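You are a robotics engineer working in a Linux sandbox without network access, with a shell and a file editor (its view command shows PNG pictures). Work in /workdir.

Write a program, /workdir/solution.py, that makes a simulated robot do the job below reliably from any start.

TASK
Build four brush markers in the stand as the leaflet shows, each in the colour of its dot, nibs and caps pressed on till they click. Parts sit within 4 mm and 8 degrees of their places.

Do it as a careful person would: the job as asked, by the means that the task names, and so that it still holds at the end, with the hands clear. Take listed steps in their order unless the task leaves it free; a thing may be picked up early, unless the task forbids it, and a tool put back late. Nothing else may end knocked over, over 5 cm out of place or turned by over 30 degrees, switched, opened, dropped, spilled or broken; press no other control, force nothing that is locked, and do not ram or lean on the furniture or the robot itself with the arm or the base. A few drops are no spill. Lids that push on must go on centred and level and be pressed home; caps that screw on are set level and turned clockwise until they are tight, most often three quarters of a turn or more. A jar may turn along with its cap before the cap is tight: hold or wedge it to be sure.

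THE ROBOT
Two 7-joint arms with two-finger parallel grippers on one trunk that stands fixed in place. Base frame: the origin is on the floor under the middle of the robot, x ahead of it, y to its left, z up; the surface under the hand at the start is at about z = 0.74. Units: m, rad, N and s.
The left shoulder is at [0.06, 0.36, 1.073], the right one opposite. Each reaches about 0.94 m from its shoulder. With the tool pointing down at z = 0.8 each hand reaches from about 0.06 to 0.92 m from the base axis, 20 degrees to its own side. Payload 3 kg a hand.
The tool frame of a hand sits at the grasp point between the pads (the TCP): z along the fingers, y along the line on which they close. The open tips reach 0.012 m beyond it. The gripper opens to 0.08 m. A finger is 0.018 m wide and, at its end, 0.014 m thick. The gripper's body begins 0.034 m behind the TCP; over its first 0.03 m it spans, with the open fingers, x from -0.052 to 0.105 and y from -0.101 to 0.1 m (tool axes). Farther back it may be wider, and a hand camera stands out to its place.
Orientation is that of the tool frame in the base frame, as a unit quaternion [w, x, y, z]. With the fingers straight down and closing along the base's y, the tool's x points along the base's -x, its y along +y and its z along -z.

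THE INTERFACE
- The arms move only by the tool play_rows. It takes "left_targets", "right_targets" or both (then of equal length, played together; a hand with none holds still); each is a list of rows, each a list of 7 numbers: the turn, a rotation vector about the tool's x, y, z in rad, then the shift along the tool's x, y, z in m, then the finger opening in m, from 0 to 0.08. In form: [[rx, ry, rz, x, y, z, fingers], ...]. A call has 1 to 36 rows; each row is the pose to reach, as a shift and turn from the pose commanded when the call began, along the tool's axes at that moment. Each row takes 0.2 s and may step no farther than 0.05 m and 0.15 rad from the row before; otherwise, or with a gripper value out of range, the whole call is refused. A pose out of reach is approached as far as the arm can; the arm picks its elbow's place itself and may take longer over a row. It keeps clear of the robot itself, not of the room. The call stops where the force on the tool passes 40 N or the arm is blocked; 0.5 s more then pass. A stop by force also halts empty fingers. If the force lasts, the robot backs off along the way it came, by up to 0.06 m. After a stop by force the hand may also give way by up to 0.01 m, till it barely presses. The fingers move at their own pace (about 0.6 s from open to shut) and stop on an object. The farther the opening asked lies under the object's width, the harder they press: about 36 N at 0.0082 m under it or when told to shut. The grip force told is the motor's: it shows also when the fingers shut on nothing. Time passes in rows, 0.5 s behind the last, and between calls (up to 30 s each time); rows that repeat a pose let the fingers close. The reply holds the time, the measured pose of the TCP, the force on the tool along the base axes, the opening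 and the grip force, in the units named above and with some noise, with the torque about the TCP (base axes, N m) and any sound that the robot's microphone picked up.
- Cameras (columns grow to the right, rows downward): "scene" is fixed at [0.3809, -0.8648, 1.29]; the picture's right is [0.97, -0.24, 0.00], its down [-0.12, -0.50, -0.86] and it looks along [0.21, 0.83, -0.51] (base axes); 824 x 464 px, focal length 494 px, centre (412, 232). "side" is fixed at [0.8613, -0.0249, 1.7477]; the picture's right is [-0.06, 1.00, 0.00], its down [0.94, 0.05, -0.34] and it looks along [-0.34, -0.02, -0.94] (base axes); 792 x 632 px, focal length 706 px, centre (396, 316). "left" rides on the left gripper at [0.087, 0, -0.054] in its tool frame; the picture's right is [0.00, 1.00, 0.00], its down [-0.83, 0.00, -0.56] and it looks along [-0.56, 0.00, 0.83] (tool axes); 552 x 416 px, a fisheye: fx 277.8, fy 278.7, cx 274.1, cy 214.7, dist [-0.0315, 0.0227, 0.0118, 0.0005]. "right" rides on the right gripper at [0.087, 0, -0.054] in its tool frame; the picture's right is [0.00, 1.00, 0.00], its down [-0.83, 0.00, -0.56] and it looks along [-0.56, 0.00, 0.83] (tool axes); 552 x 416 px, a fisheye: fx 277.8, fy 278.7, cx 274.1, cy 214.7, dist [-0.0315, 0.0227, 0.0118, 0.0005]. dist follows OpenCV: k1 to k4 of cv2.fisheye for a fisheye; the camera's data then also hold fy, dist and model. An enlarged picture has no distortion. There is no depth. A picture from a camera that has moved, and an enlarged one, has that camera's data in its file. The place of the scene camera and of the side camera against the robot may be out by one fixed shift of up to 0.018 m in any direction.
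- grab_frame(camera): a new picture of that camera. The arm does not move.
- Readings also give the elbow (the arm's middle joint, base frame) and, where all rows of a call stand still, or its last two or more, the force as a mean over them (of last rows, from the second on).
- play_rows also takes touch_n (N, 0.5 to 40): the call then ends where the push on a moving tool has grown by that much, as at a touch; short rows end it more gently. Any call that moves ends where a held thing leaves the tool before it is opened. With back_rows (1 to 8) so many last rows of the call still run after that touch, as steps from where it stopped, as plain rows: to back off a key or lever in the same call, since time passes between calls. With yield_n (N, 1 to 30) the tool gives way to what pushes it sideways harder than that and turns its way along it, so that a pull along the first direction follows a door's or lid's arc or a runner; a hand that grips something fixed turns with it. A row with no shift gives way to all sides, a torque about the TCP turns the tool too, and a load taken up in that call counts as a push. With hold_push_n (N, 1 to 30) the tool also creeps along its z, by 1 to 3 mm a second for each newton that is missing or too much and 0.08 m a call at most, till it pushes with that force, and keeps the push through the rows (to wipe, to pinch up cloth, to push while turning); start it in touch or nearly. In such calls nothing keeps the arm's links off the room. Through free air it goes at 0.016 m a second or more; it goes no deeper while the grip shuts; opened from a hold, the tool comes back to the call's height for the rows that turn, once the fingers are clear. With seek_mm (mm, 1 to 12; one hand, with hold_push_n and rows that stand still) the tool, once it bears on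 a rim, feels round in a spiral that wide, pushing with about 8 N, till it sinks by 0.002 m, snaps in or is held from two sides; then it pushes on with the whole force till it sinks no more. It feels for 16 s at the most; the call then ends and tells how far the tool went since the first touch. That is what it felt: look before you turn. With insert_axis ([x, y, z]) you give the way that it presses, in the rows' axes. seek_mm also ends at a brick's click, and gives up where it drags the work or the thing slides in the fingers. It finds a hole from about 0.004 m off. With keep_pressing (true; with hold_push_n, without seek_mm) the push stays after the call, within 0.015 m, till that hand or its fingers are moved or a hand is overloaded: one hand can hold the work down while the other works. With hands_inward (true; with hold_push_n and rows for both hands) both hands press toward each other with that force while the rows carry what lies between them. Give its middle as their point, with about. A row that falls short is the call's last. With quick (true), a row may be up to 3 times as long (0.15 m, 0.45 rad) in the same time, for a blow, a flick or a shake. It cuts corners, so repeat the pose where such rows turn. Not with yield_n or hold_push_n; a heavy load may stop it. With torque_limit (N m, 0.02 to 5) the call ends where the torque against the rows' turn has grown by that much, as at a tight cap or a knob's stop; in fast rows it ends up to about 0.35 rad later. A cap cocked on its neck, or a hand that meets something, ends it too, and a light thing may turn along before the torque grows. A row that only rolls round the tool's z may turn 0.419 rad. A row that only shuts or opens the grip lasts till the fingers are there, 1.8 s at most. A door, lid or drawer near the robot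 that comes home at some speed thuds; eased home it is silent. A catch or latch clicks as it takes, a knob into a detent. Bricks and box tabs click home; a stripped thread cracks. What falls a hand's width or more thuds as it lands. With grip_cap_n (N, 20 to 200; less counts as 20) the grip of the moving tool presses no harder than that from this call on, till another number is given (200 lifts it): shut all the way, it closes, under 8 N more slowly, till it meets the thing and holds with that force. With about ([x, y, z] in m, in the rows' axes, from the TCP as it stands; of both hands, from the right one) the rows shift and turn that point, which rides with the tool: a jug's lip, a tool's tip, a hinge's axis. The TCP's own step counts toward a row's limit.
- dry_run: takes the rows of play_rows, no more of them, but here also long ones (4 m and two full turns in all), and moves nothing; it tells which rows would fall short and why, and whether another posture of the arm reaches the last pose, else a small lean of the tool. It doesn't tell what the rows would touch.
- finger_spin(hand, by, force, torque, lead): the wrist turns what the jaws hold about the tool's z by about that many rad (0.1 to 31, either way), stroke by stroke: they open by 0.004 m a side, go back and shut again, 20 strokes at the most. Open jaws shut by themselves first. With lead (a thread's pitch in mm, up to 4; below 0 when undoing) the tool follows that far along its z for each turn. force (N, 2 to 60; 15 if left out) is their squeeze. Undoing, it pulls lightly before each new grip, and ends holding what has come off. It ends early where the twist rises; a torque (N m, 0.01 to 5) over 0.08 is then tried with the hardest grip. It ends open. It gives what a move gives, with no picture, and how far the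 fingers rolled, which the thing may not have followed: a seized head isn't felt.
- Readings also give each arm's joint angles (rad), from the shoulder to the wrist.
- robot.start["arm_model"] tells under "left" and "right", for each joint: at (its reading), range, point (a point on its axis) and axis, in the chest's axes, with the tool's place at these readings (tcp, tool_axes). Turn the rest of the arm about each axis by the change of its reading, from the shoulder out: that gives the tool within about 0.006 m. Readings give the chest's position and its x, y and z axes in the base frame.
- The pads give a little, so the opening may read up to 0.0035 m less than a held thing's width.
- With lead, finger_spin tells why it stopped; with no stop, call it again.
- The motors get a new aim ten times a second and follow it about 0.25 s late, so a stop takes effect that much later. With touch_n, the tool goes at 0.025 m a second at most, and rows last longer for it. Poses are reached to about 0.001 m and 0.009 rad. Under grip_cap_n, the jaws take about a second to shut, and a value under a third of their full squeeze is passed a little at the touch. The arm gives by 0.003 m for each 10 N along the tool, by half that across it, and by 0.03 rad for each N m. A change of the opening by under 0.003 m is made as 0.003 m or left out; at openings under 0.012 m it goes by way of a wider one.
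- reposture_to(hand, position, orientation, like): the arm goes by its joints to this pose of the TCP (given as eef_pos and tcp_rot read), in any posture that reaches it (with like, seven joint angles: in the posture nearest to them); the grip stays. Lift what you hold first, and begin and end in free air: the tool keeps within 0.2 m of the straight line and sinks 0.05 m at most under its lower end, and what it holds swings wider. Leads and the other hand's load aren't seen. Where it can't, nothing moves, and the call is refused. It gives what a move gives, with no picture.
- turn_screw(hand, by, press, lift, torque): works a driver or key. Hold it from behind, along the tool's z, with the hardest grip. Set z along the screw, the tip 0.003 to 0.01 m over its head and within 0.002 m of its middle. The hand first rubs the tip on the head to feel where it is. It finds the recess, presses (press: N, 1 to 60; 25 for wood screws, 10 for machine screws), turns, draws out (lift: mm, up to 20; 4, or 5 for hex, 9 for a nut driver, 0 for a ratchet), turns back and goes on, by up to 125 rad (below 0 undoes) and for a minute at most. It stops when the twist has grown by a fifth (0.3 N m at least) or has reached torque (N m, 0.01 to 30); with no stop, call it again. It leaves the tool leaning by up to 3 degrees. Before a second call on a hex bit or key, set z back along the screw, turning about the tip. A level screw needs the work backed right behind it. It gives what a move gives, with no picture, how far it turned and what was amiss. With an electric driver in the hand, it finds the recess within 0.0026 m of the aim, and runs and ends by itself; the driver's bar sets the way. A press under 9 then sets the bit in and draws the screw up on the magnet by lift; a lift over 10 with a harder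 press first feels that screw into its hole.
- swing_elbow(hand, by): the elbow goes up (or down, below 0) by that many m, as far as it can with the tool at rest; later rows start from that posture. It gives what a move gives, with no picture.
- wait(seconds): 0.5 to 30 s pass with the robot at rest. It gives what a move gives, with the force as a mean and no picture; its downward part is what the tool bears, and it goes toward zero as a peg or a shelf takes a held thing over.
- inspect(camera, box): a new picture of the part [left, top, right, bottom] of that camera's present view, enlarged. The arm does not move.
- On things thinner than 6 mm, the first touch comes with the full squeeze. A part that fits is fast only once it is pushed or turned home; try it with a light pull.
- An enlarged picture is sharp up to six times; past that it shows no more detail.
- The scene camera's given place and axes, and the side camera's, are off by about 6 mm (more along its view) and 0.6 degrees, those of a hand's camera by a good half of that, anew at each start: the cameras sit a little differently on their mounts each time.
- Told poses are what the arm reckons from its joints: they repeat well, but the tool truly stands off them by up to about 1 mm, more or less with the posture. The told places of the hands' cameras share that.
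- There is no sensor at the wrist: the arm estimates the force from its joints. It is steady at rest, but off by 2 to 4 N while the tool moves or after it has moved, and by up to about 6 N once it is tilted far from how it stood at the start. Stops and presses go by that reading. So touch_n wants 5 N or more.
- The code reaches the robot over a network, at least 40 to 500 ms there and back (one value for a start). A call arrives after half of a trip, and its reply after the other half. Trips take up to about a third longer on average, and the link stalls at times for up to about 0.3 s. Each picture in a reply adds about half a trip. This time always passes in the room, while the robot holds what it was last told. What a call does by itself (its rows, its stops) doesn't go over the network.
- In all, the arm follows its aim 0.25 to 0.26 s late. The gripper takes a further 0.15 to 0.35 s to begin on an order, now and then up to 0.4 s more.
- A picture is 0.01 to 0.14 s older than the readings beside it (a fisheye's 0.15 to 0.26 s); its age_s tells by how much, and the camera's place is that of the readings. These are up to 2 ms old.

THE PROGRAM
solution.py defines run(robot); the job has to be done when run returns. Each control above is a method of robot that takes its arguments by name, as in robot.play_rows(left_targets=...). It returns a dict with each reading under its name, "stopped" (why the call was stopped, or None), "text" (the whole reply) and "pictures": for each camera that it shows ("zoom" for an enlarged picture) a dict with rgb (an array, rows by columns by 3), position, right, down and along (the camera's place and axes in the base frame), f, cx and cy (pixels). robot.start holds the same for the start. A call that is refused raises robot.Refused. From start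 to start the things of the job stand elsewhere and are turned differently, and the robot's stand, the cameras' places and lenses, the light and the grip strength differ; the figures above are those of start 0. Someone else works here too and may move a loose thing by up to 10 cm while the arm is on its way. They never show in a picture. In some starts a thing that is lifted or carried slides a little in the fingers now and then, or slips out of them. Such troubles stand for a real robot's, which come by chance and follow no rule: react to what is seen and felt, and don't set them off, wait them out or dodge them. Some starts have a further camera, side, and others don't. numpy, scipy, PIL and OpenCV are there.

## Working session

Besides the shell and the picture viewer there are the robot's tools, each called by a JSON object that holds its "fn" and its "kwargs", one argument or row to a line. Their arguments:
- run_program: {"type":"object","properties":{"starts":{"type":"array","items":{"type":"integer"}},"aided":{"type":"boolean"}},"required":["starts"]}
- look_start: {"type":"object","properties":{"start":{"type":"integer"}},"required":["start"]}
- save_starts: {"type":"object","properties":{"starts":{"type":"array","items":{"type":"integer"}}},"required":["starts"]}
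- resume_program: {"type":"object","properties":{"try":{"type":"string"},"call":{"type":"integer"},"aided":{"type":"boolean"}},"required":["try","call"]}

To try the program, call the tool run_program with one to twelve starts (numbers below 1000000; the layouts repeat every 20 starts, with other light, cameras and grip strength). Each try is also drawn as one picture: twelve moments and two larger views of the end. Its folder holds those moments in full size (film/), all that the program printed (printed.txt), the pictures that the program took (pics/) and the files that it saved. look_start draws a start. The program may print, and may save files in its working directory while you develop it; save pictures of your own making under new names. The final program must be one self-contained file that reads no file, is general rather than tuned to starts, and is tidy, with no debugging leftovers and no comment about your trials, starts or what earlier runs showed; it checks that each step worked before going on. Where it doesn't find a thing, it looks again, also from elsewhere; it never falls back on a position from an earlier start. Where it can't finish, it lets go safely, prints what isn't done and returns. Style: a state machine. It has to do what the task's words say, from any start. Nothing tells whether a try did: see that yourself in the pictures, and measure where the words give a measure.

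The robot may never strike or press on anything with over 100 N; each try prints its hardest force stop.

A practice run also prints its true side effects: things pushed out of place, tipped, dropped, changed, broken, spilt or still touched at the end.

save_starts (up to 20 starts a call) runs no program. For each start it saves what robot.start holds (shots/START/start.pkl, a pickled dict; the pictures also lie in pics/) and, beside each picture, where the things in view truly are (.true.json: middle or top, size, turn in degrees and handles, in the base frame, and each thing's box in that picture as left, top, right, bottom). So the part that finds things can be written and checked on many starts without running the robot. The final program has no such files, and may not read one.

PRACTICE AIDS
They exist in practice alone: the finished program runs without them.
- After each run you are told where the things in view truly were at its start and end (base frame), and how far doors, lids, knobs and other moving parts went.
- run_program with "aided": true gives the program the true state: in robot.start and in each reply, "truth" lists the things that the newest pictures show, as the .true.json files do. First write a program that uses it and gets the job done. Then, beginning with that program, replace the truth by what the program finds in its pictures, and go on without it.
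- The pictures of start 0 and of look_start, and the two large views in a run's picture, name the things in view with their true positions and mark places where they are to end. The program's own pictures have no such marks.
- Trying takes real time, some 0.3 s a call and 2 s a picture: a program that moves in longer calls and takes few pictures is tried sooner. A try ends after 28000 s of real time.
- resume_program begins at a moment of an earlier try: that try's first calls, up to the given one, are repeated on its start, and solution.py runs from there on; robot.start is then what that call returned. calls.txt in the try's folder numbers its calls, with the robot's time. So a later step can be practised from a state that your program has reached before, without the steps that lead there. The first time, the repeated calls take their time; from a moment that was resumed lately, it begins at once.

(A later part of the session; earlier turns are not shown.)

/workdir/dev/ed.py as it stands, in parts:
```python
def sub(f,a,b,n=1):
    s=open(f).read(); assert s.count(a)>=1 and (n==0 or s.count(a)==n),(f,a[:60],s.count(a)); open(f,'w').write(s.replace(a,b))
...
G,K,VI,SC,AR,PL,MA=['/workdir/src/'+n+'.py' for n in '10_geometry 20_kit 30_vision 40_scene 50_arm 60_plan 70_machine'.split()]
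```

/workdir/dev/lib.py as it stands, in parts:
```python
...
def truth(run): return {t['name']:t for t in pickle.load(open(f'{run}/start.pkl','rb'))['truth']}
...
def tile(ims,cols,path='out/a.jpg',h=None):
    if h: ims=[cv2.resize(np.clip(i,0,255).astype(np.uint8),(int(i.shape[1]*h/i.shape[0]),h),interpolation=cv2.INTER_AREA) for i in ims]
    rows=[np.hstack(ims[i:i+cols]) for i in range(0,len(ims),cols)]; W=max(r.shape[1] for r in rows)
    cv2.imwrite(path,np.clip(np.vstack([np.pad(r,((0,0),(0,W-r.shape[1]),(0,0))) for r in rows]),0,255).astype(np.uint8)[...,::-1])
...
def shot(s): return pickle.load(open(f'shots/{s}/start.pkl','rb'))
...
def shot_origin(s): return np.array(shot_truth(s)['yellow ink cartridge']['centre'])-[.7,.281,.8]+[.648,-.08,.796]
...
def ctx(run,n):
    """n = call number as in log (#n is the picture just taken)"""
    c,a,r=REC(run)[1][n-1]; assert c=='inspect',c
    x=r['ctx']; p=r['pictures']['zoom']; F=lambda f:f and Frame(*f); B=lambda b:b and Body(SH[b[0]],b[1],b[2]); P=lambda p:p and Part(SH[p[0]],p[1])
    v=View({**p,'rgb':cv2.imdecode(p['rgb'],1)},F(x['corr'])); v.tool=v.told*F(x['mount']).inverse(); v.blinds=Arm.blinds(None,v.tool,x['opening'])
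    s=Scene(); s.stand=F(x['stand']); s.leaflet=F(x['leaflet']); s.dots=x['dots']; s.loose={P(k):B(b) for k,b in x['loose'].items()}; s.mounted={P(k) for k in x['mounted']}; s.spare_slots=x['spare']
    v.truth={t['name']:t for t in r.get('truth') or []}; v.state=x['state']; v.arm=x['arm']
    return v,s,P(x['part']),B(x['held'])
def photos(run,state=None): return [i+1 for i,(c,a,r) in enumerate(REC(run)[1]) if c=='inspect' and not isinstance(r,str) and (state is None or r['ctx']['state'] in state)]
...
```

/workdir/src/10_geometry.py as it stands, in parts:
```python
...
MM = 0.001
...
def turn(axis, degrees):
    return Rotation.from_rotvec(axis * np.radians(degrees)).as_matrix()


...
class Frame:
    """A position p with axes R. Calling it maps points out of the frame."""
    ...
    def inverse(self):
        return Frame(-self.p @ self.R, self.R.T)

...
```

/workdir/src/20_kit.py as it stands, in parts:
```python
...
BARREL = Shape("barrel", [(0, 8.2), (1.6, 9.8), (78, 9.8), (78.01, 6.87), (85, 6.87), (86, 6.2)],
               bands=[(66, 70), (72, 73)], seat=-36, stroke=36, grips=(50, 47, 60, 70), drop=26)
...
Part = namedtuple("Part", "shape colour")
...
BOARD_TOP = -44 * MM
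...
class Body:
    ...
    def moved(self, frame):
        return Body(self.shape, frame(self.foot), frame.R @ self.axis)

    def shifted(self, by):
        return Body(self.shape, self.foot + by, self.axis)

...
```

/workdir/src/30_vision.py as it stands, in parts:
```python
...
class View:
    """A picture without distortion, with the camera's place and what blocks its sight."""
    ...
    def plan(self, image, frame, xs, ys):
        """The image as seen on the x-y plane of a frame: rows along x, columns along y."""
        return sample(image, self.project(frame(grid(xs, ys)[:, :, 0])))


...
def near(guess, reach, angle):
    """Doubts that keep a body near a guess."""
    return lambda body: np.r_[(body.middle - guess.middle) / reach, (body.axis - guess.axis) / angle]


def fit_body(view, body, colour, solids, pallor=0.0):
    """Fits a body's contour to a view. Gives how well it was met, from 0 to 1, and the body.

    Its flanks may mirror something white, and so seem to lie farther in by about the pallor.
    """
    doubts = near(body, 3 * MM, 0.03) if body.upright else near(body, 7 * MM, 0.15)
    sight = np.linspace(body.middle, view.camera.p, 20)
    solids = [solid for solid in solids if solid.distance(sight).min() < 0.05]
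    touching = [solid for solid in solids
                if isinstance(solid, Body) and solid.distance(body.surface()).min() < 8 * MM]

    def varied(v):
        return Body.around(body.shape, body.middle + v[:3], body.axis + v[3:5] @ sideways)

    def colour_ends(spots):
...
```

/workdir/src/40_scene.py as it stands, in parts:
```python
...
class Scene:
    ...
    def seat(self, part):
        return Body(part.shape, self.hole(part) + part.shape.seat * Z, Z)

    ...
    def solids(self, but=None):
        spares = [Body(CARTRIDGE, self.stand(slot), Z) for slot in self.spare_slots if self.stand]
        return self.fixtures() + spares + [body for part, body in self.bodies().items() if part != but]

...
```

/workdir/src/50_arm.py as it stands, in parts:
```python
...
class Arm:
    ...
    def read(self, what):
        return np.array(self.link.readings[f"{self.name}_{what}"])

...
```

```bash
cd /workdir; cat src/70_machine.py; cat dev/lib.py; cat dev/ed.py; cat dev/p1.py
```

```text
# -------------------------------------------------------- the state machine

PATIENCE = 10                   # setbacks with one part before its marker is given up
NUDGES = np.array(either_way(1.2, 2.4)) * MM

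# Sights of the workplace: the middle in the stand's frame, distance, radius and slant.
Sight = namedtuple("Sight", "middle distance radius slant")
SURVEY = [Sight((0.05, 0.273, 0.01), 0.22, 0.13, 58)] + [
    Sight((x, y, BOARD_TOP), 0.32, 0.17, 5)
    for y, xs in ((0.28, (-0.12, 0.1)), (0.04, (0.1, -0.13)), (-0.2, (-0.13, 0.1)), (-0.43, (0.1, -0.13)))
    for x in xs]


class Builder:
    """Each state does one step, checks it, and returns the state that comes next."""

    def __init__(self, robot):
        self.link = Link(robot)
        self.arms = [Arm(self.link, name) for name in ("right", "left")]
        self.arm = None             # the arm at work; the other one is parked
        self.scene = Scene()
        self.jobs = None            # the parts that are still to be mounted, in their order
        self.held = None            # the part in the fingers, in the tool's frame
        self.move = None            # the move that has been planned for it
        self.drop = 0.0             # how high over its seat that move lets it go
        self.last_seen = None
        self.clicked = False
        self.setbacks = self.misses = self.detours = 0
        self.complaints = []

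    def run(self):
        state = self.find_stand
        while state:
            try:
                state = state()
            except Setback as setback:
                state = self.recover(setback)

    @property
    def part(self):
        return self.jobs[0]

    # Moving and looking

    def arms_for(self, point):
        return sorted(self.arms, key=lambda arm: norm(point - arm.shoulder) - 0.1 * (arm is self.arm))

    def park(self, arm):
        outward = np.sign(arm.shoulder[1])
        pose = Frame(arm.shoulder + [0.27, 0.2 * outward, 0.04], hand_axes(20 * outward, 0))
        if norm(arm.pose.p - pose.p) > 0.01:
            arm.travel(pose, arm.posture(pose), self.scene.solids())

    def use(self, arm):
        self.park(self.arms[arm is self.arms[0]])
        if arm.datum.any() and self.arm.datum.any():
            self.scene.stand = self.scene.stand.shifted(arm.datum - self.arm.datum)
        self.arm = arm

    def go_over(self, move, rise):
        self.arm.travel(move.pose.shifted(rise * Z), move.posture, self.scene.solids(), self.held)

    def look(self, arms, point, distance, radius, slant, swing=0, subject=None):
        """A picture of a point from about that slant and swing, with the subject in plain view."""
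        solids = self.scene.solids()
        slants = sorted(range(5, 66, 10), key=lambda other: abs(other - slant))
        for arm, yaw, slant in product(arms, swing + np.array(either_way(35, 70)), slants):
            yaw = yaw + 0.5 * arm.bearing(point)
            eye = point - distance * direction(yaw, slant - 90)
            R = hand_axes(yaw, 0.8 * slant - 18)
            pose = Frame(eye - R @ arm.mount.p, R)
            if subject and not self.scene.in_the_open(subject, eye):
                continue
            posture = arm.posture(pose)
            if posture is not None and arm.is_clear(pose, WIDE_OPEN, solids, 0.015):
                self.use(arm)
                arm.travel(pose, posture, solids, self.held)
                return arm.photograph(point, radius)
        return None

    def view_sight(self, sight, slant=0, swing=0):
        point = self.scene.stand(sight.middle)
        view = self.look(self.arms_for(point), point, sight.distance, sight.radius,
                         sight.slant + slant, swing)
        return self.scene.update(view) if view else {}

    def view_stand(self, arm, distance, slant, swing):
        """A view of the stand with the stand as it shows there, or None."""
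        scene = self.scene
        view = self.look([arm], scene.stand.p, distance, 0.64 * distance, slant, swing)
        if not view:
            return None
        if self.held:
            view.blinds.append(self.held.moved(view.tool))
        _, spotted = spot_stand(view, scene.stand, (0.17, 0.25), either_way(*range(3, 19, 3)))
        for guess in (spotted, scene.stand):
            markers = [scene.seat(part).moved(guess * scene.stand.inverse()) for part in scene.mounted]
            stand, support = fit_stand(view, guess, markers)
            if support > SURE:
                return view, stand
        return None

    def measure_held(self, view):
        """The held part as the view shows it, whether or not it has slid in the fingers."""
        expected = self.held.moved(view.tool)
        solids = self.scene.solids()
        support, body = fit_body(view, expected, self.part.colour, solids)
        if support < 0.8 or body.apart(expected) > 1.5 * MM:
            slid = [self.held.shifted(slide * MM * self.held.axis).moved(view.tool * Frame(R=turn(Y, tip)))
                    for slide in either_way(6, 12, 20) for tip in either_way(8, 20)]
            support, body = best_fit(view, slid, self.part.colour, solids)
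            support, body = fit_body(view, body or expected, self.part.colour, solids)
        if support < SURE:
            return None
        self.held = body.moved(view.tool.inverse())
        return body

    def measure_seat(self, view, solids):
        """The part's seat as the view shows the hole or the barrel under it, or None."""
        scene, part = self.scene, self.part
        if part.shape is BARREL:
            stand, support = fit_stand(view, scene.stand, [*scene.bodies().values(), *solids])
            seat = scene.seat(part).moved(stand * scene.stand.inverse())
        else:
            base = Part(BARREL, part.colour)
            support, barrel = fit_body(view, scene.seat(base), part.colour, scene.solids(base) + solids)
            shift = barrel.at(BARREL.length) - scene.seat(base).at(BARREL.length)
            seat = scene.seat(part).shifted(shift)
        return seat if support > LIKELY else None

    def sink(self, pose):
        """Lowers the hand gently to a pose. Gives how far over it something was touched."""
        arm = self.arm
        if not arm.glide(pose, pace=3 * MM, touch_n=TOUCH):
            return 0.0
        if self.held and arm.read("opening") < 4 * MM:
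            raise Setback("it slipped out of the fingers")
        arm.move(arm.pose.shifted(MM * Z))
        return arm.pose.p[2] - pose.p[2]

    def let_go(self, opening):
        self.last_seen = self.held.moved(self.arm.pose).middle
        self.held = None
        self.arm.set_fingers(opening)
        self.arm.move(self.arm.pose.shifted((HOVER + 5 * MM) * Z), pace=0.012)

    # Getting ready

    def find_stand(self):
        for arm, x, z in product(self.arms, (0.6, 0.45, 0.75), (0.796, 0.766, 0.826)):
            plane = Frame([x, 0.15 * arm.shoulder[1], z])
            if view := self.look([arm], plane.p, 0.45, 0.33, 5):
                _, guess = spot_stand(view, plane, (0.33, 0.4), range(-45, 46, 3))
                stand, support = fit_stand(view, guess)
                if support > SURE:
                    self.scene.stand = stand
                    return self.calibrate
        raise Setback("the stand wasn't found")

    def calibrate(self):
        for arm in self.arms:
            sightings = [self.view_stand(arm, 0.22, slant, swing)
                         for slant, swing in ((45, 0), (20, -60), (5, 0), (20, 60))]
            sightings = [sighting for sighting in sightings if sighting]
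            if len(sightings) < 3:
                raise Setback(f"the {arm.name} camera doesn't show the stand well")
            views, stands = zip(*sightings)
            self.scene.stand, arm.correction = calibrate(views, stands)
            self.scene.dots, arm.datum = read_dots(views, stands), self.scene.stand.p
        return self.survey

    def survey(self):
        scene = self.scene
        point = scene.stand([0.22, 0, TABLE_TOP])
        for slant in (25, 45):
            if not scene.leaflet and (view := self.look(self.arms_for(point), point, 0.45, 0.4, slant)):
                correlation, edge = spot_leaflet(view, scene.stand)
                scene.leaflet = edge if correlation > 0.5 else None
        for sight in SURVEY:
            self.view_sight(sight)
        self.jobs = [Part(shape, colour) for shape in SHAPES for colour in scene.dots]
        return self.next_part

    # Fetching a part

    def next_part(self):
        self.setbacks = self.misses = self.detours = 0
        self.last_seen, self.clicked = None, False
        return self.locate if self.jobs else self.finish

    def locate(self):
        scene, part = self.scene, self.part
        if part not in scene.loose:
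            return self.search
        body = scene.loose[part]
        self.last_seen = body.middle
        view = self.look(self.arms_for(body.middle), body.middle, 0.22, 0.085,
                         55 if body.upright else 15, either_way(35)[self.setbacks % 3], part)
        if not view or part not in scene.update(view):
            scene.loose.pop(part, None)
            raise Setback("it wasn't where it had been seen")
        return self.approach

    def search(self):
        sights = SURVEY
        if self.last_seen is not None:
            spot = self.scene.stand.local(self.last_seen) * [1, 1, 0] + BOARD_TOP * Z
            sights = [Sight(spot, 0.3, 0.16, 5), Sight(spot + 0.04 * Z, 0.26, 0.13, 50),
                      *sorted(SURVEY, key=lambda sight: norm(sight.middle - spot))]
        for (slant, swing), sight in product(((0, 0), (30, 45), (30, -45)), sights):
            if self.part in self.view_sight(sight, slant, swing):
                return self.locate
        return self.give_up("it wasn't found")

    def approach(self):
        scene, part = self.scene, self.part
        body = scene.loose[part]
        if scene.on_seat(part) and (self.clicked or not part.shape.clicks):
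            return self.tick_off
        arms = self.arms_for(body.middle)
        plan = plan_grasp(arms, scene, part, 0.6)
        if not plan and (shove := plan_shove(arms, scene, part)):
            return lambda: self.shove(*shove)
        plan = plan or plan_grasp(arms, scene, part, 0)
        if not plan:
            raise Setback("no hand can get at it")
        arm, held, move = plan
        self.use(arm)
        arm.set_fingers(move.opening)
        self.go_over(move, HOVER)
        arm.move(arm.pose)
        view = arm.photograph(body.middle, 0.06)
        if part not in scene.update(view):
            raise Setback("it was gone when the hand got there")
        planned, body = held.moved(move.pose), scene.loose[part]
        if body.axis @ planned.axis < 0 and part.shape.reversible:
            body = body.turned(across(body.axis)[0], 180)
        pose = planned.motion_to(body) * move.pose
        if body.apart(planned) > 6 * MM or not arm.is_clear(pose, move.opening, scene.solids(), -1.5 * MM):
            self.count_detour()
            return self.approach
        self.move = move._replace(pose=pose)
        return lambda: self.grasp(held)

    def shove(self, arm, move, way):
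        self.count_detour()
        self.use(arm)
        arm.set_fingers(0)
        self.go_over(move, HOVER)
        if self.sink(move.pose) < 4 * MM:
            arm.glide(arm.pose.shifted(way), pace=2 * MM, touch_n=TOUCH)
            self.scene.loose[self.part] = self.scene.loose[self.part].shifted(way)
        arm.move(arm.pose.shifted(HOVER * Z - 2 * MM * unit(way)), pace=0.012)
        return self.locate

    def grasp(self, held):
        arm, scene, part = self.arm, self.scene, self.part
        seated = scene.on_seat(part)
        if self.sink(self.move.pose) > 3.5 * MM:
            arm.move(self.move.pose.shifted(HOVER * Z))
            raise Setback("the fingers met something on the way down")
        arm.set_fingers(0)
        self.held = held
        if abs(arm.read("opening") + MM - 2 * part.shape.radius) > 2.5 * MM:
            self.let_go(self.move.opening)
            raise Setback("the fingers didn't close on it")
        del scene.loose[part]
        if seated:
            return self.press
        arm.move(arm.pose.shifted(HOVER * Z), pace=0.008)
        return self.carry

    def lay_down(self):
        arm = self.arm
        plan = laying(arm, self.arms_for(arm.pose.p), self.scene, self.part, self.held)
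        if not plan:
            raise Setback("there is no place to lay it down")
        body, move = plan
        self.go_over(move, HOVER)
        self.sink(move.pose)
        self.scene.loose[self.part] = body
        self.let_go(move.opening)
        self.count_detour()
        return self.locate

    # Mounting it

    def carry(self):
        shape = self.part.shape
        self.move = mounting(self.arm, self.scene, self.part, self.held)
        if not self.move:
            return self.lay_down
        self.drop = self.held.moved(self.move.pose).foot[2] - self.scene.seat(self.part).foot[2]
        self.go_over(self.move, shape.stroke + HOVER - self.drop)
        return self.align

    def align(self):
        arm, shape = self.arm, self.part.shape
        nudge = NUDGES[self.misses % len(NUDGES)] * square_to(Z, arm.pose.R[:, 2])
        arm.move(arm.pose)
        for _ in range(4):
            top, bottom = self.held.moved(arm.pose).at(shape.length), self.scene.hole(self.part)
            view = arm.photograph((top + bottom) / 2, norm(top - bottom) / 2 + 0.03 * (shape is BARREL))
            before = self.held
            body = self.measure_held(view)
            if not body:
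                return self.lay_down
            if self.held.apart(before) > 3 * MM:
                self.count_detour()
                return self.carry
            seat = self.measure_seat(view, [body])
            if not seat:
                return self.refind_stand
            ready = seat.shifted((shape.stroke + 4 * MM) * Z + nudge)
            arm.move(body.motion_to(ready) * arm.pose, pace=0.008, rest=2)
            if shape is BARREL or body.apart(ready) < 2 * MM:
                return self.insert
        raise Setback("it couldn't be lined up")

    def refind_stand(self):
        for slant, swing in ((5, 0), (25, 40), (25, -40)):
            if sighting := self.view_stand(self.arm, 0.34, slant, swing):
                self.scene.stand = sighting[1]
                break
        raise Setback("its seat wasn't where it had been seen")

    def insert(self):
        arm, shape = self.arm, self.part.shape
        ready, clicks = arm.pose, self.link.clicks
        short = self.sink(ready.shifted((self.drop - shape.stroke - 4 * MM) * Z))
        self.clicked = self.link.clicks > clicks
        if short > 5 * MM and not self.clicked:
            self.misses += 1
            arm.move(ready.shifted(HOVER / 2 * Z), pace=0.008)
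            raise Setback("it didn't go in")
        return self.press if shape.clicks and not self.clicked else self.release

    def press(self):
        arm = self.arm
        resting, clicks = arm.pose, self.link.clicks
        for depth in steps(3 * MM, 18 * MM, 1.5 * MM):
            stopped = arm.glide(resting.shifted(-depth * Z), pace=MM)
            self.clicked = self.link.clicks > clicks
            if self.clicked or stopped:
                break
        arm.glide(resting.shifted(-MM * Z), pace=4 * MM)
        return self.release

    def release(self):
        self.scene.loose[self.part] = self.scene.seat(self.part)
        self.let_go(self.move.opening)
        return self.check

    def check(self):
        scene, part = self.scene, self.part
        view = self.arm.photograph(scene.hole(part) + 0.045 * Z, 0.055)
        support, body = fit_body(view, scene.seat(part), part.colour, scene.solids(part))
        if support > SURE:
            scene.loose[part] = body
        if support < SURE or not scene.on_seat(part):
            raise Setback("it doesn't sit in its place")
        if part.shape.clicks and not self.clicked:
            raise Setback("it didn't click")
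        return self.tick_off

    def tick_off(self):
        del self.scene.loose[self.part]
        self.scene.mounted.add(self.jobs.pop(0))
        return self.next_part

    # Trouble, and the end

    def count_detour(self):
        self.detours += 1
        if self.detours > PATIENCE:
            raise Setback("it couldn't be got into a good grip")

    def recover(self, setback):
        self.setbacks += 1
        if self.jobs is None:
            self.complaints = [str(setback)] * (self.setbacks > 2)
            return self.finish if self.complaints else self.find_stand
        if self.held and self.arm.read("opening") < 4 * MM:
            self.last_seen, self.held = self.arm.pose.p, None
        if self.setbacks > PATIENCE + 2 * bool(self.held):
            return self.give_up(setback)
        if self.held:
            return self.lay_down if self.setbacks >= PATIENCE else self.carry
        return self.locate

    def give_up(self, reason):
        """Leaves out the rest of this part's marker."""
        shape, colour = self.part
        self.complaints.append(f"the {colour} {shape.name}: {reason}")
        self.jobs = [part for part in self.jobs if part.colour != colour]
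        return self.set_down if self.held else self.next_part

    def set_down(self):
        """Lowers the held part on the spot till it touches, and lets it go."""
        with suppress(Setback):
            self.sink(self.arm.pose.shifted(-0.3 * Z))
        with suppress(Setback):
            self.let_go(2 * self.held.shape.radius + GAPS[-1])
        return self.next_part

    def finish(self):
        for arm in self.arms:
            try:
                self.park(arm)
            except Setback as setback:
                self.complaints.append(str(setback))
        for colour in COLOURS:
            missing = [shape.name for shape in SHAPES if Part(shape, colour) not in self.scene.mounted]
            print(f"Not done: the {colour} marker lacks its {', '.join(missing)}." if missing
                  else f"The {colour} marker is built.")
        for complaint in self.complaints:
            print(f"Trouble: {complaint}.")


def run(robot):
    Builder(robot).run()
import glob,pickle,time,sys,json,os
for _f in sorted(glob.glob('/workdir/src/*.py')): exec(compile(open(_f).read(),_f,'exec'))
np.set_printoptions(precision=4,suppress=True,linewidth=170)
def L(run,tag): return pickle.load(open(f'{run}/{tag}.pkl','rb'))
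def truth(run): return {t['name']:t for t in pickle.load(open(f'{run}/start.pkl','rb'))['truth']}
def true_origin(run): return np.array(truth(run)['yellow ink cartridge']['centre'])-[.7,.281,.8]+[.648,-.08,.796]
def tile(ims,cols,path='out/a.jpg',h=None):
    if h: ims=[cv2.resize(np.clip(i,0,255).astype(np.uint8),(int(i.shape[1]*h/i.shape[0]),h),interpolation=cv2.INTER_AREA) for i in ims]
    rows=[np.hstack(ims[i:i+cols]) for i in range(0,len(ims),cols)]; W=max(r.shape[1] for r in rows)
    cv2.imwrite(path,np.clip(np.vstack([np.pad(r,((0,0),(0,W-r.shape[1]),(0,0))) for r in rows]),0,255).astype(np.uint8)[...,::-1])
def cal(run,h): return [Frame(*f) for f in pickle.load(open('out/cal.pkl','rb'))[run,h]]
def V(run,tag,h=None):
    h=h or ('left' if 'left' in tag or tag in('rack','holder') else 'right')
    return View(L(run,tag)[0],cal(run,h)[1])

def draw(view,bodies,im=None,solids=(),col=(0,255,0),k=1):
    im=cv2.resize(np.clip(view.rgb,0,255).astype(np.uint8),None,fx=k,fy=k) if im is None else im
    for b in bodies:
        p=b.contour(view.camera.p)[0]; p=p[view.shows(p,[b,*solids])]
        for u in view.project(p): cv2.circle(im,tuple(np.round(((u+.5)*k-.5)*16).astype(int).tolist()),12,col,-1,cv2.LINE_AA,4)
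    return im
def drawbox(view,boxes,im=None,k=1,col=(0,255,0)):
    im=cv2.resize(np.clip(view.rgb,0,255).astype(np.uint8),None,fx=k,fy=k,interpolation=cv2.INTER_CUBIC) if im is None else im
    for b in boxes:
        c=b.frame(np.array(list(product((-1,1),repeat=3)))*b.half)
        if view.camera.local(c)[:,2].min()<.01: continue
        u=np.round(((view.project(c)+.5)*k-.5)*16).astype(int)
        for i in range(8):
            for j in (1,2,4):
                if not i&j: cv2.line(im,tuple(u[i].tolist()),tuple(u[i|j].tolist()),col,1,cv2.LINE_AA,4)
    return im
def shot(s): return pickle.load(open(f'shots/{s}/start.pkl','rb'))
def shot_truth(s):
    T={}
    for f in glob.glob(f'shots/{s}/pics/*.true.json')+glob.glob(f'shots/{s+20}/pics/*.true.json')+glob.glob(f'shots/{s+40}/pics/*.true.json'):
        for t in json.load(open(f))['things']: T[t['name']]=t
    return T
def shot_origin(s): return np.array(shot_truth(s)['yellow ink cartridge']['centre'])-[.7,.281,.8]+[.648,-.08,.796]
@lru_cache(4)
def REC(run): return pickle.load(open(glob.glob(f'/workdir/runs/{run}')[0]+'/rec.pkl','rb'))
SH={s.name:s for s in SHAPES}
def ctx(run,n):
    """n = call number as in log (#n is the picture just taken)"""
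    c,a,r=REC(run)[1][n-1]; assert c=='inspect',c
    x=r['ctx']; p=r['pictures']['zoom']; F=lambda f:f and Frame(*f); B=lambda b:b and Body(SH[b[0]],b[1],b[2]); P=lambda p:p and Part(SH[p[0]],p[1])
    v=View({**p,'rgb':cv2.imdecode(p['rgb'],1)},F(x['corr'])); v.tool=v.told*F(x['mount']).inverse(); v.blinds=Arm.blinds(None,v.tool,x['opening'])
    s=Scene(); s.stand=F(x['stand']); s.leaflet=F(x['leaflet']); s.dots=x['dots']; s.loose={P(k):B(b) for k,b in x['loose'].items()}; s.mounted={P(k) for k in x['mounted']}; s.spare_slots=x['spare']
    v.truth={t['name']:t for t in r.get('truth') or []}; v.state=x['state']; v.arm=x['arm']
    return v,s,P(x['part']),B(x['held'])
def photos(run,state=None): return [i+1 for i,(c,a,r) in enumerate(REC(run)[1]) if c=='inspect' and not isinstance(r,str) and (state is None or r['ctx']['state'] in state)]
def residuals(v,b,colour,solids,size=700,gain=8):
    px=1/v.scale(b.middle); P,T,O,Gl=b.contour(v.camera.p,3*px,[s for s in solids if isinstance(s,Body) and s.distance(b.surface()).min()<.008]); seen=v.shows(P,solids); u,nr=v.normals(P,T,O)
    def ce(sp):
        like=lambda o:sample(v.likeness(colour),sp+o*nr[:,None])
        return np.maximum(np.maximum(np.max([like(-1.5),like(-3),.7*like(-max(5,1.8*MM/px))],0),Gl)-.85*like(3),0)
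    e,f=v.edges(u,nr,max(.8e-3/px,1.5),ce)
    c=(u.min(0)+u.max(0))/2; h=(u.max(0)-u.min(0)).max()/2+20; k=size/2/h; M=np.array([[k,0,-k*(c[0]-h)],[0,k,-k*(c[1]-h)]])
    im=cv2.warpAffine((255*(np.clip(v.rgb,0,255)/255)**.7).astype(np.uint8),M,(size,size),flags=cv2.INTER_CUBIC); t=lambda p:tuple(((p*k+M[:,2])*16).round().astype(int).tolist())
    for a,b_,s,ff in zip(u,e,seen,f):
        if s: cv2.circle(im,t(a),24,(0,255,0) if ff else (255,0,255),-1,cv2.LINE_AA,4)
        if s and ff: cv2.line(im,t(a),t(a+gain*(b_-a)),(255,0,0),1,cv2.LINE_AA,4)
    return im
class FR:
    class Refused(Exception): pass
    def __init__(s,st): s.start=st
def state_at(run,n):
    """builder with readings after call n and scene of the last picture"""
    st,rec=REC(run); b=Builder(FR(st)); b.link.readings=[r for c,a,r in rec[:n] if not isinstance(r,str) and 'left_eef_pos' in r][-1]
    v,b.scene,p,b.held=ctx(run,max(k for k in photos(run) if k<=n)); b.jobs=[p]
    for a in b.arms: a.pose=a.measured_pose(); a.opening=float(a.read('opening'))
    b.arm=b.arms[v.arm=='left']; return b
def nearest(arm,pose,op,solids,k=4):
    return sorted((round(float(s.distance(pose(c)).min())*1e3,1),j,s.shape.name if isinstance(s,Body) else str(i)) for i,s in enumerate(solids) for j,c in enumerate(arm.shell(round(op,3))[0]))[:k]
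def track(run,name,a,b):
    return [(i+1,r.get('clock'),t['centre'],t['yaw']) for i,(c,_,r) in enumerate(REC(run)[1]) if a<=i+1<=b and not isinstance(r,str) for t in r.get('truth') or [] if all(w in t['name'] for w in name.split())]
def sub(f,a,b,n=1):
    s=open(f).read(); assert s.count(a)>=1 and (n==0 or s.count(a)==n),(f,a[:60],s.count(a)); open(f,'w').write(s.replace(a,b))
def span(f,a,b,new):
    s=open(f).read(); i=s.index(a); j=s.index(b,i+1) if b else len(s); open(f,'w').write(s[:i]+new+s[j:])
G,K,VI,SC,AR,PL,MA=['/workdir/src/'+n+'.py' for n in '10_geometry 20_kit 30_vision 40_scene 50_arm 60_plan 70_machine'.split()]
exec(open('dev/lib.py').read())
class FakeRobot:
    class Refused(Exception): pass
    def __init__(s,st): s.start=st
def true_body(sh,t,sign):
    ax=Z if t['tilt']==0 else direction(t['yaw']+sign*90,90-t['tilt'])
    return Body.around(sh,np.array(t['centre']),ax)
def setup(s):
    st=shot(s); link=Link(FakeRobot(st)); arms=[Arm(link,n) for n in('left','right')]
    sc=Scene(); sc.stand=Frame(shot_origin(s)); sc.dots=('purple','teal','yellow','pink'); sc.spare_slots=[SLOTS[2]]
    q,sc.leaflet=spot_leaflet(View(st['pictures']['side']),sc.stand)
    for n,t in shot_truth(s).items():
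        c,_,k=n.split(); sh=[x for x in SHAPES if x.name==k][0]; b=true_body(sh,t,-1 if sh is BARREL else 1)
        sc.loose[Part(sh,c)]=sc.settled(Part(sh,c),b,b.middle+.1*Z)
    return arms,sc,q
def trial(arms,sc,p):
    b=sc.loose[p]; arms=sorted(arms,key=lambda a:norm(a.shoulder-b.middle)); t=time.time(); tag=''
    pl=plan_grasp(arms,sc,p,.6)
    if not pl:
        if sv:=plan_shove(arms,sc,p): return f'SHOVE{norm(sv[2])*1e3:.0f}@{degrees_between(sv[2],b.axis):.0f}({time.time()-t:.0f}s)'
        pl=plan_grasp(arms,sc,p,0); tag='WEAK'
        if not pl: return f'FAIL({time.time()-t:.0f}s)'
    arm,held,mv=pl; m=mounting(arm,sc,p,held)
    tilt=np.degrees(np.arctan2(-held.axis[0],-held.axis[2])); spin=np.degrees(np.arcsin(mv.pose.R[2,1]))
    return tag+arm.name[0]+(f"{spin:.0f}" if abs(spin)>1 else '')+('' if m else '*')
if __name__=='__main__':
  for s in map(int,sys.argv[1:]):
    arms,sc,q=setup(s); out=[]; t0=time.time()
    for sh in SHAPES:
        for c in sc.dots:
            p=Part(sh,c); b=sc.loose[p]; t=time.time()
            if sh in (NIB,CAP):
                o=[trial(arms,sc,p)]
                if abs(b.axis[2])<.01: sc.loose[p]=b.turned(Z,180); o.append(trial(arms,sc,p))
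                out.append(','.join(o))
            del sc.loose[p]; sc.mounted.add(p)
        out.append('|')
    l=sc.stand.inverse()*sc.leaflet; print(s,' '.join(out),f'{time.time()-t0:.0f}s leaf {q:.2f}',l.p[:2].round(2),np.degrees(l.rotvec()[2]).round())
```

```bash
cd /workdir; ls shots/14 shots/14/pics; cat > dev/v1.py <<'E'
exec(open('dev/lib.py').read())
ims=[]
for s in map(int,sys.argv[1:]):
    st=shot(s); o=shot_origin(s)
    best=None
    for ss in (s,s+20,s+40):
        if os.path.exists(f'shots/{ss}') and 'side' in shot(ss)['pictures']: st=shot(ss); o=shot_origin(s); break
    v=View(st['pictures']['side'])
    xs=np.arange(.30,-.27,-.001); ys=np.arange(.0,-.62,-.001)
    im=v.plan(v.rgb,Frame(o+BOARD_TOP*Z),xs,ys); im=np.ascontiguousarray(np.clip(im,0,255).astype(np.uint8))
    cv2.putText(im,str(s),(5,25),0,.9,(255,0,0),2); ims.append(im)
tile(ims,4,h=400)
E
python3 dev/v1.py 0 3 4 5 6 8 12 14 15 16 17 18
```

```text
shots/14:
pics
start.pkl

shots/14/pics:
000_left.json
000_left.png
000_left.true.json
000_right.json
000_right.png
000_right.true.json
000_scene.json
000_scene.png
000_scene.true.json
000_side.json
000_side.png
000_side.true.json
```

View /workdir/out/a.jpg

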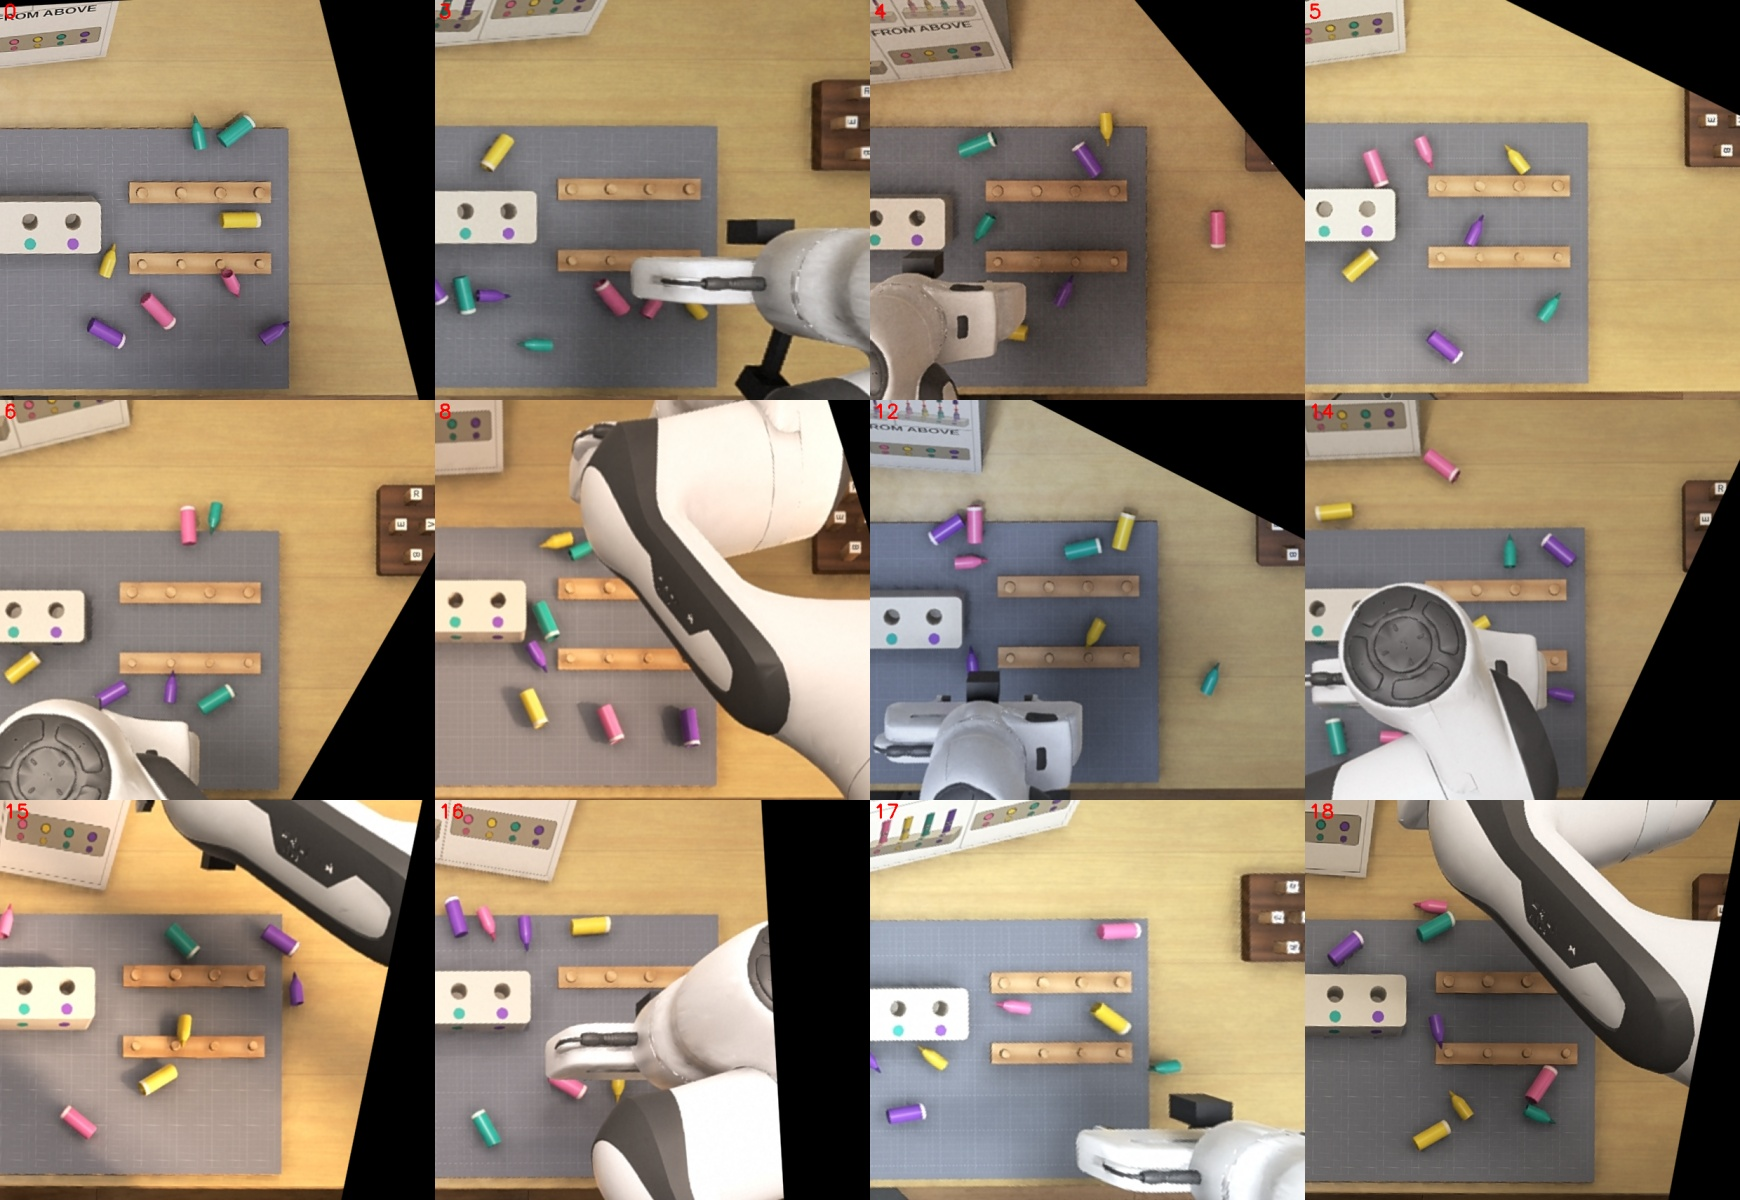

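```bash
cd /workdir; cat dev/h1.py; cat dev/s.py; ls runs | tr '\n' ' '; python3 - <<'E'
exec(open('dev/lib.py').read())
v,s,p,h=ctx('014_start9',photos('014_start9',['align'])[0])
print(p.colour,[ (k,t) for k,t in v.truth.items() if p.colour in k and 'barrel' in k])
E
```

```text
exec(open('dev/lib.py').read())
from collections import defaultdict
D=[]
for R in sorted(glob.glob(f'runs/{sys.argv[1]}_*')):
    R=R[5:]; seen=set()
    for n in photos(R,['align']):
        v,s,p,h=ctx(R,n)
        if p not in seen: seen.add(p); D.append((v,s,p,h,REC(R)[1][n-1][2]['ctx']['opening']))
T=lambda g:np.degrees(np.arctan2(-g.axis[0],-g.axis[2]))
for wide,pal in ((0,0),(3,0),(0,.4),(3,.4)):
    E=defaultdict(list)
    for v,s,p,h,op in D:
        v.blinds=Arm.blinds(None,v.tool,op+wide*MM); e=[]
        for tip in (0,8,-8):
            b=h.moved(v.tool*Frame(R=turn(Y,tip)))
            for _ in range(1 if tip==0 else 3): q,b=fit_body(v,b,p.colour,[],pal*MM)
            g=b.moved(v.tool.inverse()); e+=[q,T(g)-T(h)]+[(bite_on(g)-bite_on(h))*1e3]*(tip==0)
        E[p.shape.name].append(e)
    print(wide,pal)
    for k,e in E.items(): print('  ',k[:3],' '.join(f'{m:.2f}±{s:.2f}' for m,s in zip(np.mean(e,0),np.std(e,0))))
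import sys,glob,re
# summary of anomalies: s.py 014 [015_start3 ...]
for pat in sys.argv[1:]:
  for d in sorted(glob.glob(f'/workdir/runs/{pat}'+('' if '_' in pat else '_*')),key=lambda d:int(d.split('start')[1].rstrip('r'))):
    try: L=open(d+'/log.txt').read().split('\n')
    except OSError: print(d,'no log'); continue
    out=[]; part=''; F=[]; low=[]; ref=0
    for l in L:
        w=l.split()
        if len(w)<3 or not w[1].startswith('#'):
            if l.strip(): out.append('\n'+l)
            continue
        if w[2]=='NEXT_PART' and len(w)>4: part=w[3][:2]+'.'+w[4][:3]
        elif w[2] in('RECOVER','GIVE_UP'): out.append(f"{w[1]} {part} {w[2][:3]}:"+' '.join(w[5:] if part and w[2]=='RECOVER' else w[3:])[:45])
        elif w[2] in('SEARCH','SHOVE','LAY_DOWN','REFIND_STAND','SET_DOWN','Traceback','TAMP'): out.append(f'{w[1]} {part} {w[2]}')
        elif 'heard: snap' in l: F.append(float(w[-1].rstrip(']')))
        elif 'heard:' in l: out.append(f"{w[1]} {part} "+('stop ' if 'stopped: None' not in l else '')+l.split('heard:')[1].split(' F')[0].replace('None','').strip())
        elif w[2]=='refused': ref+=1
        elif w[2] in('held','seat') and float(w[3])<.6: low.append(f'{w[1]}{w[2]}{w[3]}')
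        elif w[2]=='END': end=' '.join(w)
    print('==',d.split('/')[-1],end,f'snaps {len(F)} {min(F,default=0):.0f}-{max(F,default=0):.0f}N ref {ref}',' '.join(low[:8])); 
    if out: print('  ','; '.join(out[:30]))
002_start0 003_start0 004_start0 005_start0 007_start14 007_start5 007_start6 007_start9 008_start11 009_start11 009_start11r 010_start11 011_start11 012_start11 013_start11 014_start0 014_start1 014_start10 014_start2 014_start7 014_start9 purple [('purple marker barrel', {'name': 'purple marker barrel', 'centre': [0.598, -0.168, 0.881], 'size': [0.02, 0.02, 0.086], 'yaw': 108.0, 'tilt': 0, 'foot_top_z': [0.838, 0.924]})]
```

```bash
cd /workdir; python3 - <<'E'
exec(open('dev/ed.py').read())
sub(VI,'''def fit_body(view, body, colour, solids, pallor=0.0):
    """Fits a body's contour to a view. Gives how well it was met, from 0 to 1, and the body.

    Its flanks may mirror something white, and so seem to lie farther in by about the pallor.
    """
    doubts = near(body, 3 * MM, 0.03) if body.upright else near(body, 7 * MM, 0.15)
''','''def fit_body(view, body, colour, solids, pallor=0.0, doubts=None):
    """Fits a body's contour to a view. Gives how well it was met, from 0 to 1, and the body.

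    Its flanks may mirror something white, and so seem to lie farther in by about the pallor.
    """
    doubts = doubts or (near(body, 3 * MM, 0.03) if body.upright else near(body, 7 * MM, 0.15))
''')
E
cat > dev/h2.py <<'E'
exec(open('dev/lib.py').read())
from collections import defaultdict
D=[]
for R in sorted(glob.glob(f'runs/{sys.argv[1]}_*')):
    R=R[5:]; seen=set()
    for n in photos(R,['align']):
        v,s,p,h=ctx(R,n)
        if p not in seen: seen.add(p); D.append((v,s,p,h))
T=lambda g:np.degrees(np.arctan2(-g.axis[0],-g.axis[2]))
for ang,reach in ((.15,7),(.5,15)):
    E=defaultdict(list); t0=time.time()
    for v,s,p,h in D:
        e=[]
        for tip,sl in ((0,0),(8,0),(-8,0),(0,4),(0,-4)):
            b=h.shifted(sl*MM*h.axis).moved(v.tool*Frame(R=turn(Y,tip)))
            for _ in range(2): q,b=fit_body(v,b,p.colour,[],.4*MM,near(b,reach*MM,ang))
            g=b.moved(v.tool.inverse()); e+=[q,T(g)-T(h),(b.foot-h.moved(v.tool).foot)[0]*1e3]
        E[p.shape.name].append(e)
    print(ang,reach,time.time()-t0)
    for k,e in E.items(): print('  ',k[:3],' '.join(('| ' if i%3==0 else '')+f'{m:.2f}±{s:.2f}' for i,(m,s) in enumerate(zip(np.mean(e,0),np.std(e,0)))))
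E
python3 dev/h2.py 014
```

```text
0.15 7 28.93320918083191
   bar | 0.82±0.05 -0.25±0.66 0.72±0.58 | 0.83±0.05 -0.15±0.48 0.64±0.50 | 0.82±0.05 -0.49±1.03 0.91±0.83 | 0.83±0.05 -0.30±0.72 0.76±0.63 | 0.79±0.14 -0.40±0.77 0.91±0.79
   car | 0.87±0.03 0.66±0.86 -1.81±0.59 | 0.87±0.03 1.19±0.82 -2.19±0.62 | 0.75±0.03 -2.88±1.36 9.40±0.75 | 0.69±0.09 0.64±1.05 -1.52±0.87 | 0.87±0.03 0.55±0.80 -1.72±0.55
   nib | 0.92±0.03 -0.54±0.71 0.43±0.92 | 0.91±0.04 -0.14±0.89 0.21±0.92 | 0.91±0.04 -1.37±1.99 0.88±1.31 | 0.92±0.04 -0.55±0.72 0.45±0.91 | 0.89±0.09 -0.57±0.71 -0.39±2.76
   cap | 0.90±0.06 -0.57±0.32 0.86±0.65 | 0.89±0.06 -0.00±0.34 0.20±0.70 | 0.90±0.05 -1.12±0.54 1.48±0.78 | 0.85±0.15 -0.64±0.43 1.08±0.67 | 0.70±0.16 -3.19±2.84 -0.15±1.77
0.5 15 26.614182233810425
   bar | 0.83±0.05 -0.27±0.76 0.73±0.63 | 0.82±0.05 -0.27±0.77 0.74±0.64 | 0.82±0.05 -0.30±0.79 0.76±0.65 | 0.81±0.08 -0.25±1.81 0.84±0.69 | 0.74±0.15 0.92±1.87 1.20±1.20
   car | 0.87±0.03 0.70±0.93 -1.85±0.61 | 0.87±0.03 0.70±0.90 -1.84±0.61 | 0.75±0.02 -1.99±1.93 8.76±0.70 | 0.68±0.07 0.29±2.49 0.65±4.58 | 0.85±0.05 1.74±1.88 0.34±3.07
   nib | 0.92±0.03 -0.57±0.76 0.45±0.93 | 0.92±0.04 -0.56±0.76 0.44±0.94 | 0.92±0.04 -0.57±0.76 0.45±0.94 | 0.92±0.03 -0.56±0.75 0.45±0.94 | 0.91±0.06 -0.53±0.79 0.06±2.00
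   cap | 0.90±0.06 -0.68±0.44 1.01±0.80 | 0.90±0.06 -0.64±0.47 0.95±0.81 | 0.90±0.06 -0.66±0.47 0.98±0.83 | 0.90±0.06 -0.64±0.48 0.96±0.82 | 0.73±0.13 -5.35±5.15 -0.95±3.03
```

```bash
cd /workdir; cat > dev/h3.py <<'E'
exec(open('dev/lib.py').read())
from collections import defaultdict
D=[]
for R in sorted(glob.glob(f'runs/{sys.argv[1]}_*')):
    R=R[5:]
    for n in photos(R,['align']):
        v,s,p,h=ctx(R,n)
        if p.shape is not BARREL: D.append((v,s,p,h))
def tr(v,p): return next((np.array(t['centre']) for k,t in v.truth.items() if p.colour in k and p.shape.name in k),None)
for pal,ang,reach in ((0,.03,3),(.4,.03,3),(0,.15,7),(.4,.15,7)):
    E=defaultdict(list)
    for v,s,p,h in D:
        b=h.moved(v.tool); base=Part(BARREL,p.colour); far=b.foot[2]-s.seat(p).foot[2]-p.shape.stroke>.02
        q,b=fit_body(v,b,p.colour,s.solids(),pal*MM,near(b,reach*MM,ang))
        q2,c=fit_body(v,s.seat(base),p.colour,s.solids(base)+[b],pal*MM)
        if tr(v,p) is not None and tr(v,base) is not None: E[p.shape.name,far].append([q,q2,*((b.middle-c.middle)-(tr(v,p)-tr(v,base)))*1e3,np.degrees(b.axis[0]),np.degrees(c.axis[0])])
    print(pal,ang,reach)
    for k,e in sorted(E.items()): print('  ',k,len(e),' '.join(f'{m:.2f}±{s:.2f}' for i,(m,s) in enumerate(zip(np.mean(e,0),np.std(e,0)))))
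E
python3 dev/h3.py 014
```

```text
0 0.03 3
   ('cap', np.False_) 21 0.90±0.05 0.87±0.06 -0.07±0.53 -0.15±0.65 0.59±0.29 0.01±0.26 0.00±0.10
   ('cap', np.True_) 21 0.89±0.06 0.79±0.09 0.18±0.51 -0.28±0.60 0.71±0.39 -0.05±0.21 0.01±0.09
   ('cartridge', np.False_) 24 0.86±0.03 0.86±0.05 -0.47±0.45 0.03±0.30 0.51±0.33 0.16±0.21 -0.05±0.11
   ('cartridge', np.True_) 24 0.85±0.03 0.78±0.07 -0.23±0.57 -0.09±0.31 0.85±0.40 0.11±0.17 -0.01±0.11
   ('nib', np.False_) 23 0.93±0.02 0.94±0.03 -0.26±0.44 -0.04±0.45 0.22±0.23 -0.20±0.26 -0.16±0.14
   ('nib', np.True_) 23 0.91±0.03 0.88±0.06 -0.18±0.37 -0.01±0.60 0.58±0.33 -0.13±0.15 -0.11±0.14
0.4 0.03 3
   ('cap', np.False_) 21 0.91±0.05 0.89±0.06 0.37±0.53 -0.16±0.65 0.25±0.34 0.02±0.25 0.03±0.10
   ('cap', np.True_) 21 0.89±0.06 0.81±0.08 0.40±0.52 -0.27±0.62 0.35±0.45 0.02±0.21 -0.01±0.08
   ('cartridge', np.False_) 24 0.87±0.03 0.87±0.05 -0.24±0.46 0.03±0.31 0.30±0.36 0.13±0.20 -0.02±0.11
   ('cartridge', np.True_) 24 0.87±0.03 0.79±0.07 -0.24±0.55 -0.08±0.31 0.72±0.41 0.09±0.14 -0.03±0.11
   ('nib', np.False_) 23 0.93±0.02 0.94±0.03 0.20±0.46 -0.05±0.45 0.16±0.22 -0.19±0.25 0.03±0.14
   ('nib', np.True_) 23 0.91±0.03 0.90±0.05 0.06±0.38 -0.00±0.60 0.37±0.35 -0.12±0.15 -0.03±0.15
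0 0.15 7
   ('cap', np.False_) 21 0.90±0.05 0.87±0.06 -0.01±0.51 -0.15±0.65 0.62±0.35 -0.03±0.37 0.00±0.10
   ('cap', np.True_) 21 0.90±0.06 0.79±0.09 0.56±0.52 -0.28±0.60 0.90±0.45 -0.61±0.36 0.01±0.09
   ('cartridge', np.False_) 24 0.86±0.03 0.85±0.05 -0.41±0.44 0.03±0.30 0.65±0.35 1.01±0.67 -0.05±0.11
   ('cartridge', np.True_) 24 0.86±0.03 0.78±0.07 -0.26±0.54 -0.09±0.31 0.93±0.40 0.55±0.50 -0.01±0.11
   ('nib', np.False_) 23 0.93±0.02 0.94±0.03 -0.20±0.46 -0.04±0.45 0.22±0.22 -0.71±0.72 -0.16±0.14
   ('nib', np.True_) 23 0.92±0.03 0.88±0.06 -0.08±0.37 -0.01±0.60 0.59±0.33 -0.56±0.55 -0.11±0.14
0.4 0.15 7
   ('cap', np.False_) 21 0.90±0.05 0.89±0.06 0.35±0.51 -0.16±0.65 0.26±0.37 0.00±0.30 0.03±0.10
   ('cap', np.True_) 21 0.90±0.06 0.81±0.08 0.65±0.55 -0.27±0.61 0.48±0.47 -0.33±0.32 -0.01±0.08
   ('cartridge', np.False_) 24 0.87±0.03 0.87±0.05 -0.23±0.47 0.03±0.31 0.45±0.40 0.98±0.82 -0.02±0.11
   ('cartridge', np.True_) 24 0.87±0.03 0.79±0.07 -0.25±0.56 -0.08±0.31 0.80±0.43 0.55±0.62 -0.03±0.11
   ('nib', np.False_) 23 0.93±0.02 0.94±0.03 0.26±0.46 -0.04±0.45 0.17±0.22 -0.63±0.70 0.03±0.14
   ('nib', np.True_) 23 0.92±0.03 0.90±0.05 0.15±0.36 -0.00±0.60 0.38±0.34 -0.50±0.55 -0.03±0.15
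```

```bash
cd /workdir; cat dev/l.sh; sh dev/l.sh 014_start2 306 316 | cut -c1-170; sh dev/l.sh 014_start2 344 356 | cut -c1-170 | head -30; sh dev/l.sh 014_start1 460 467 | cut -c1-170 | head -24
```

```text
#!/bin/sh
# l.sh run from to
awk -v a=$2 -v b=$3 '{n=substr($2,2)+0; if(n>=a&&n<=b){$1="";print}}' /workdir/runs/$1/log.txt | grep -v "on_seat False" | sed 's/the force on the tool changed by as much as was asked//; s/play_rows stopped: stopped in//' | cut -c1-150 | tr '\n' '|'; echo
 #307 CHECK| #308 on_seat True 0.96 [0.3, 0.4, 0.2]| #308 NEXT_PART pink nib| #308 LOCATE| #308 route r up 0.03 down 0.03 dq 1.6| #312 r saw pi.nib88 pu.cap80 vs truth [-
 #344 r saw pu.cap94 vs truth [-0.1, -0.9, -0.7] 0deg| #344 APPROACH| #345 route r up 0.00 down 0.03 dq 3.6| #349 r saw pu.cap97 vs truth [0.0, -0.5, -0.7] 0deg| #349 GRA
 #463 r saw te.cap97 vs truth [-1.0, 0.6, -0.9] 0deg| #463 GRASP| #464 sink short 0.0 F [0.9, 0.4, 2.4]| #466 right got tilt 90.0 st 25.0 bite 9.0 y 0.0 open 0.0198 q [0.
```

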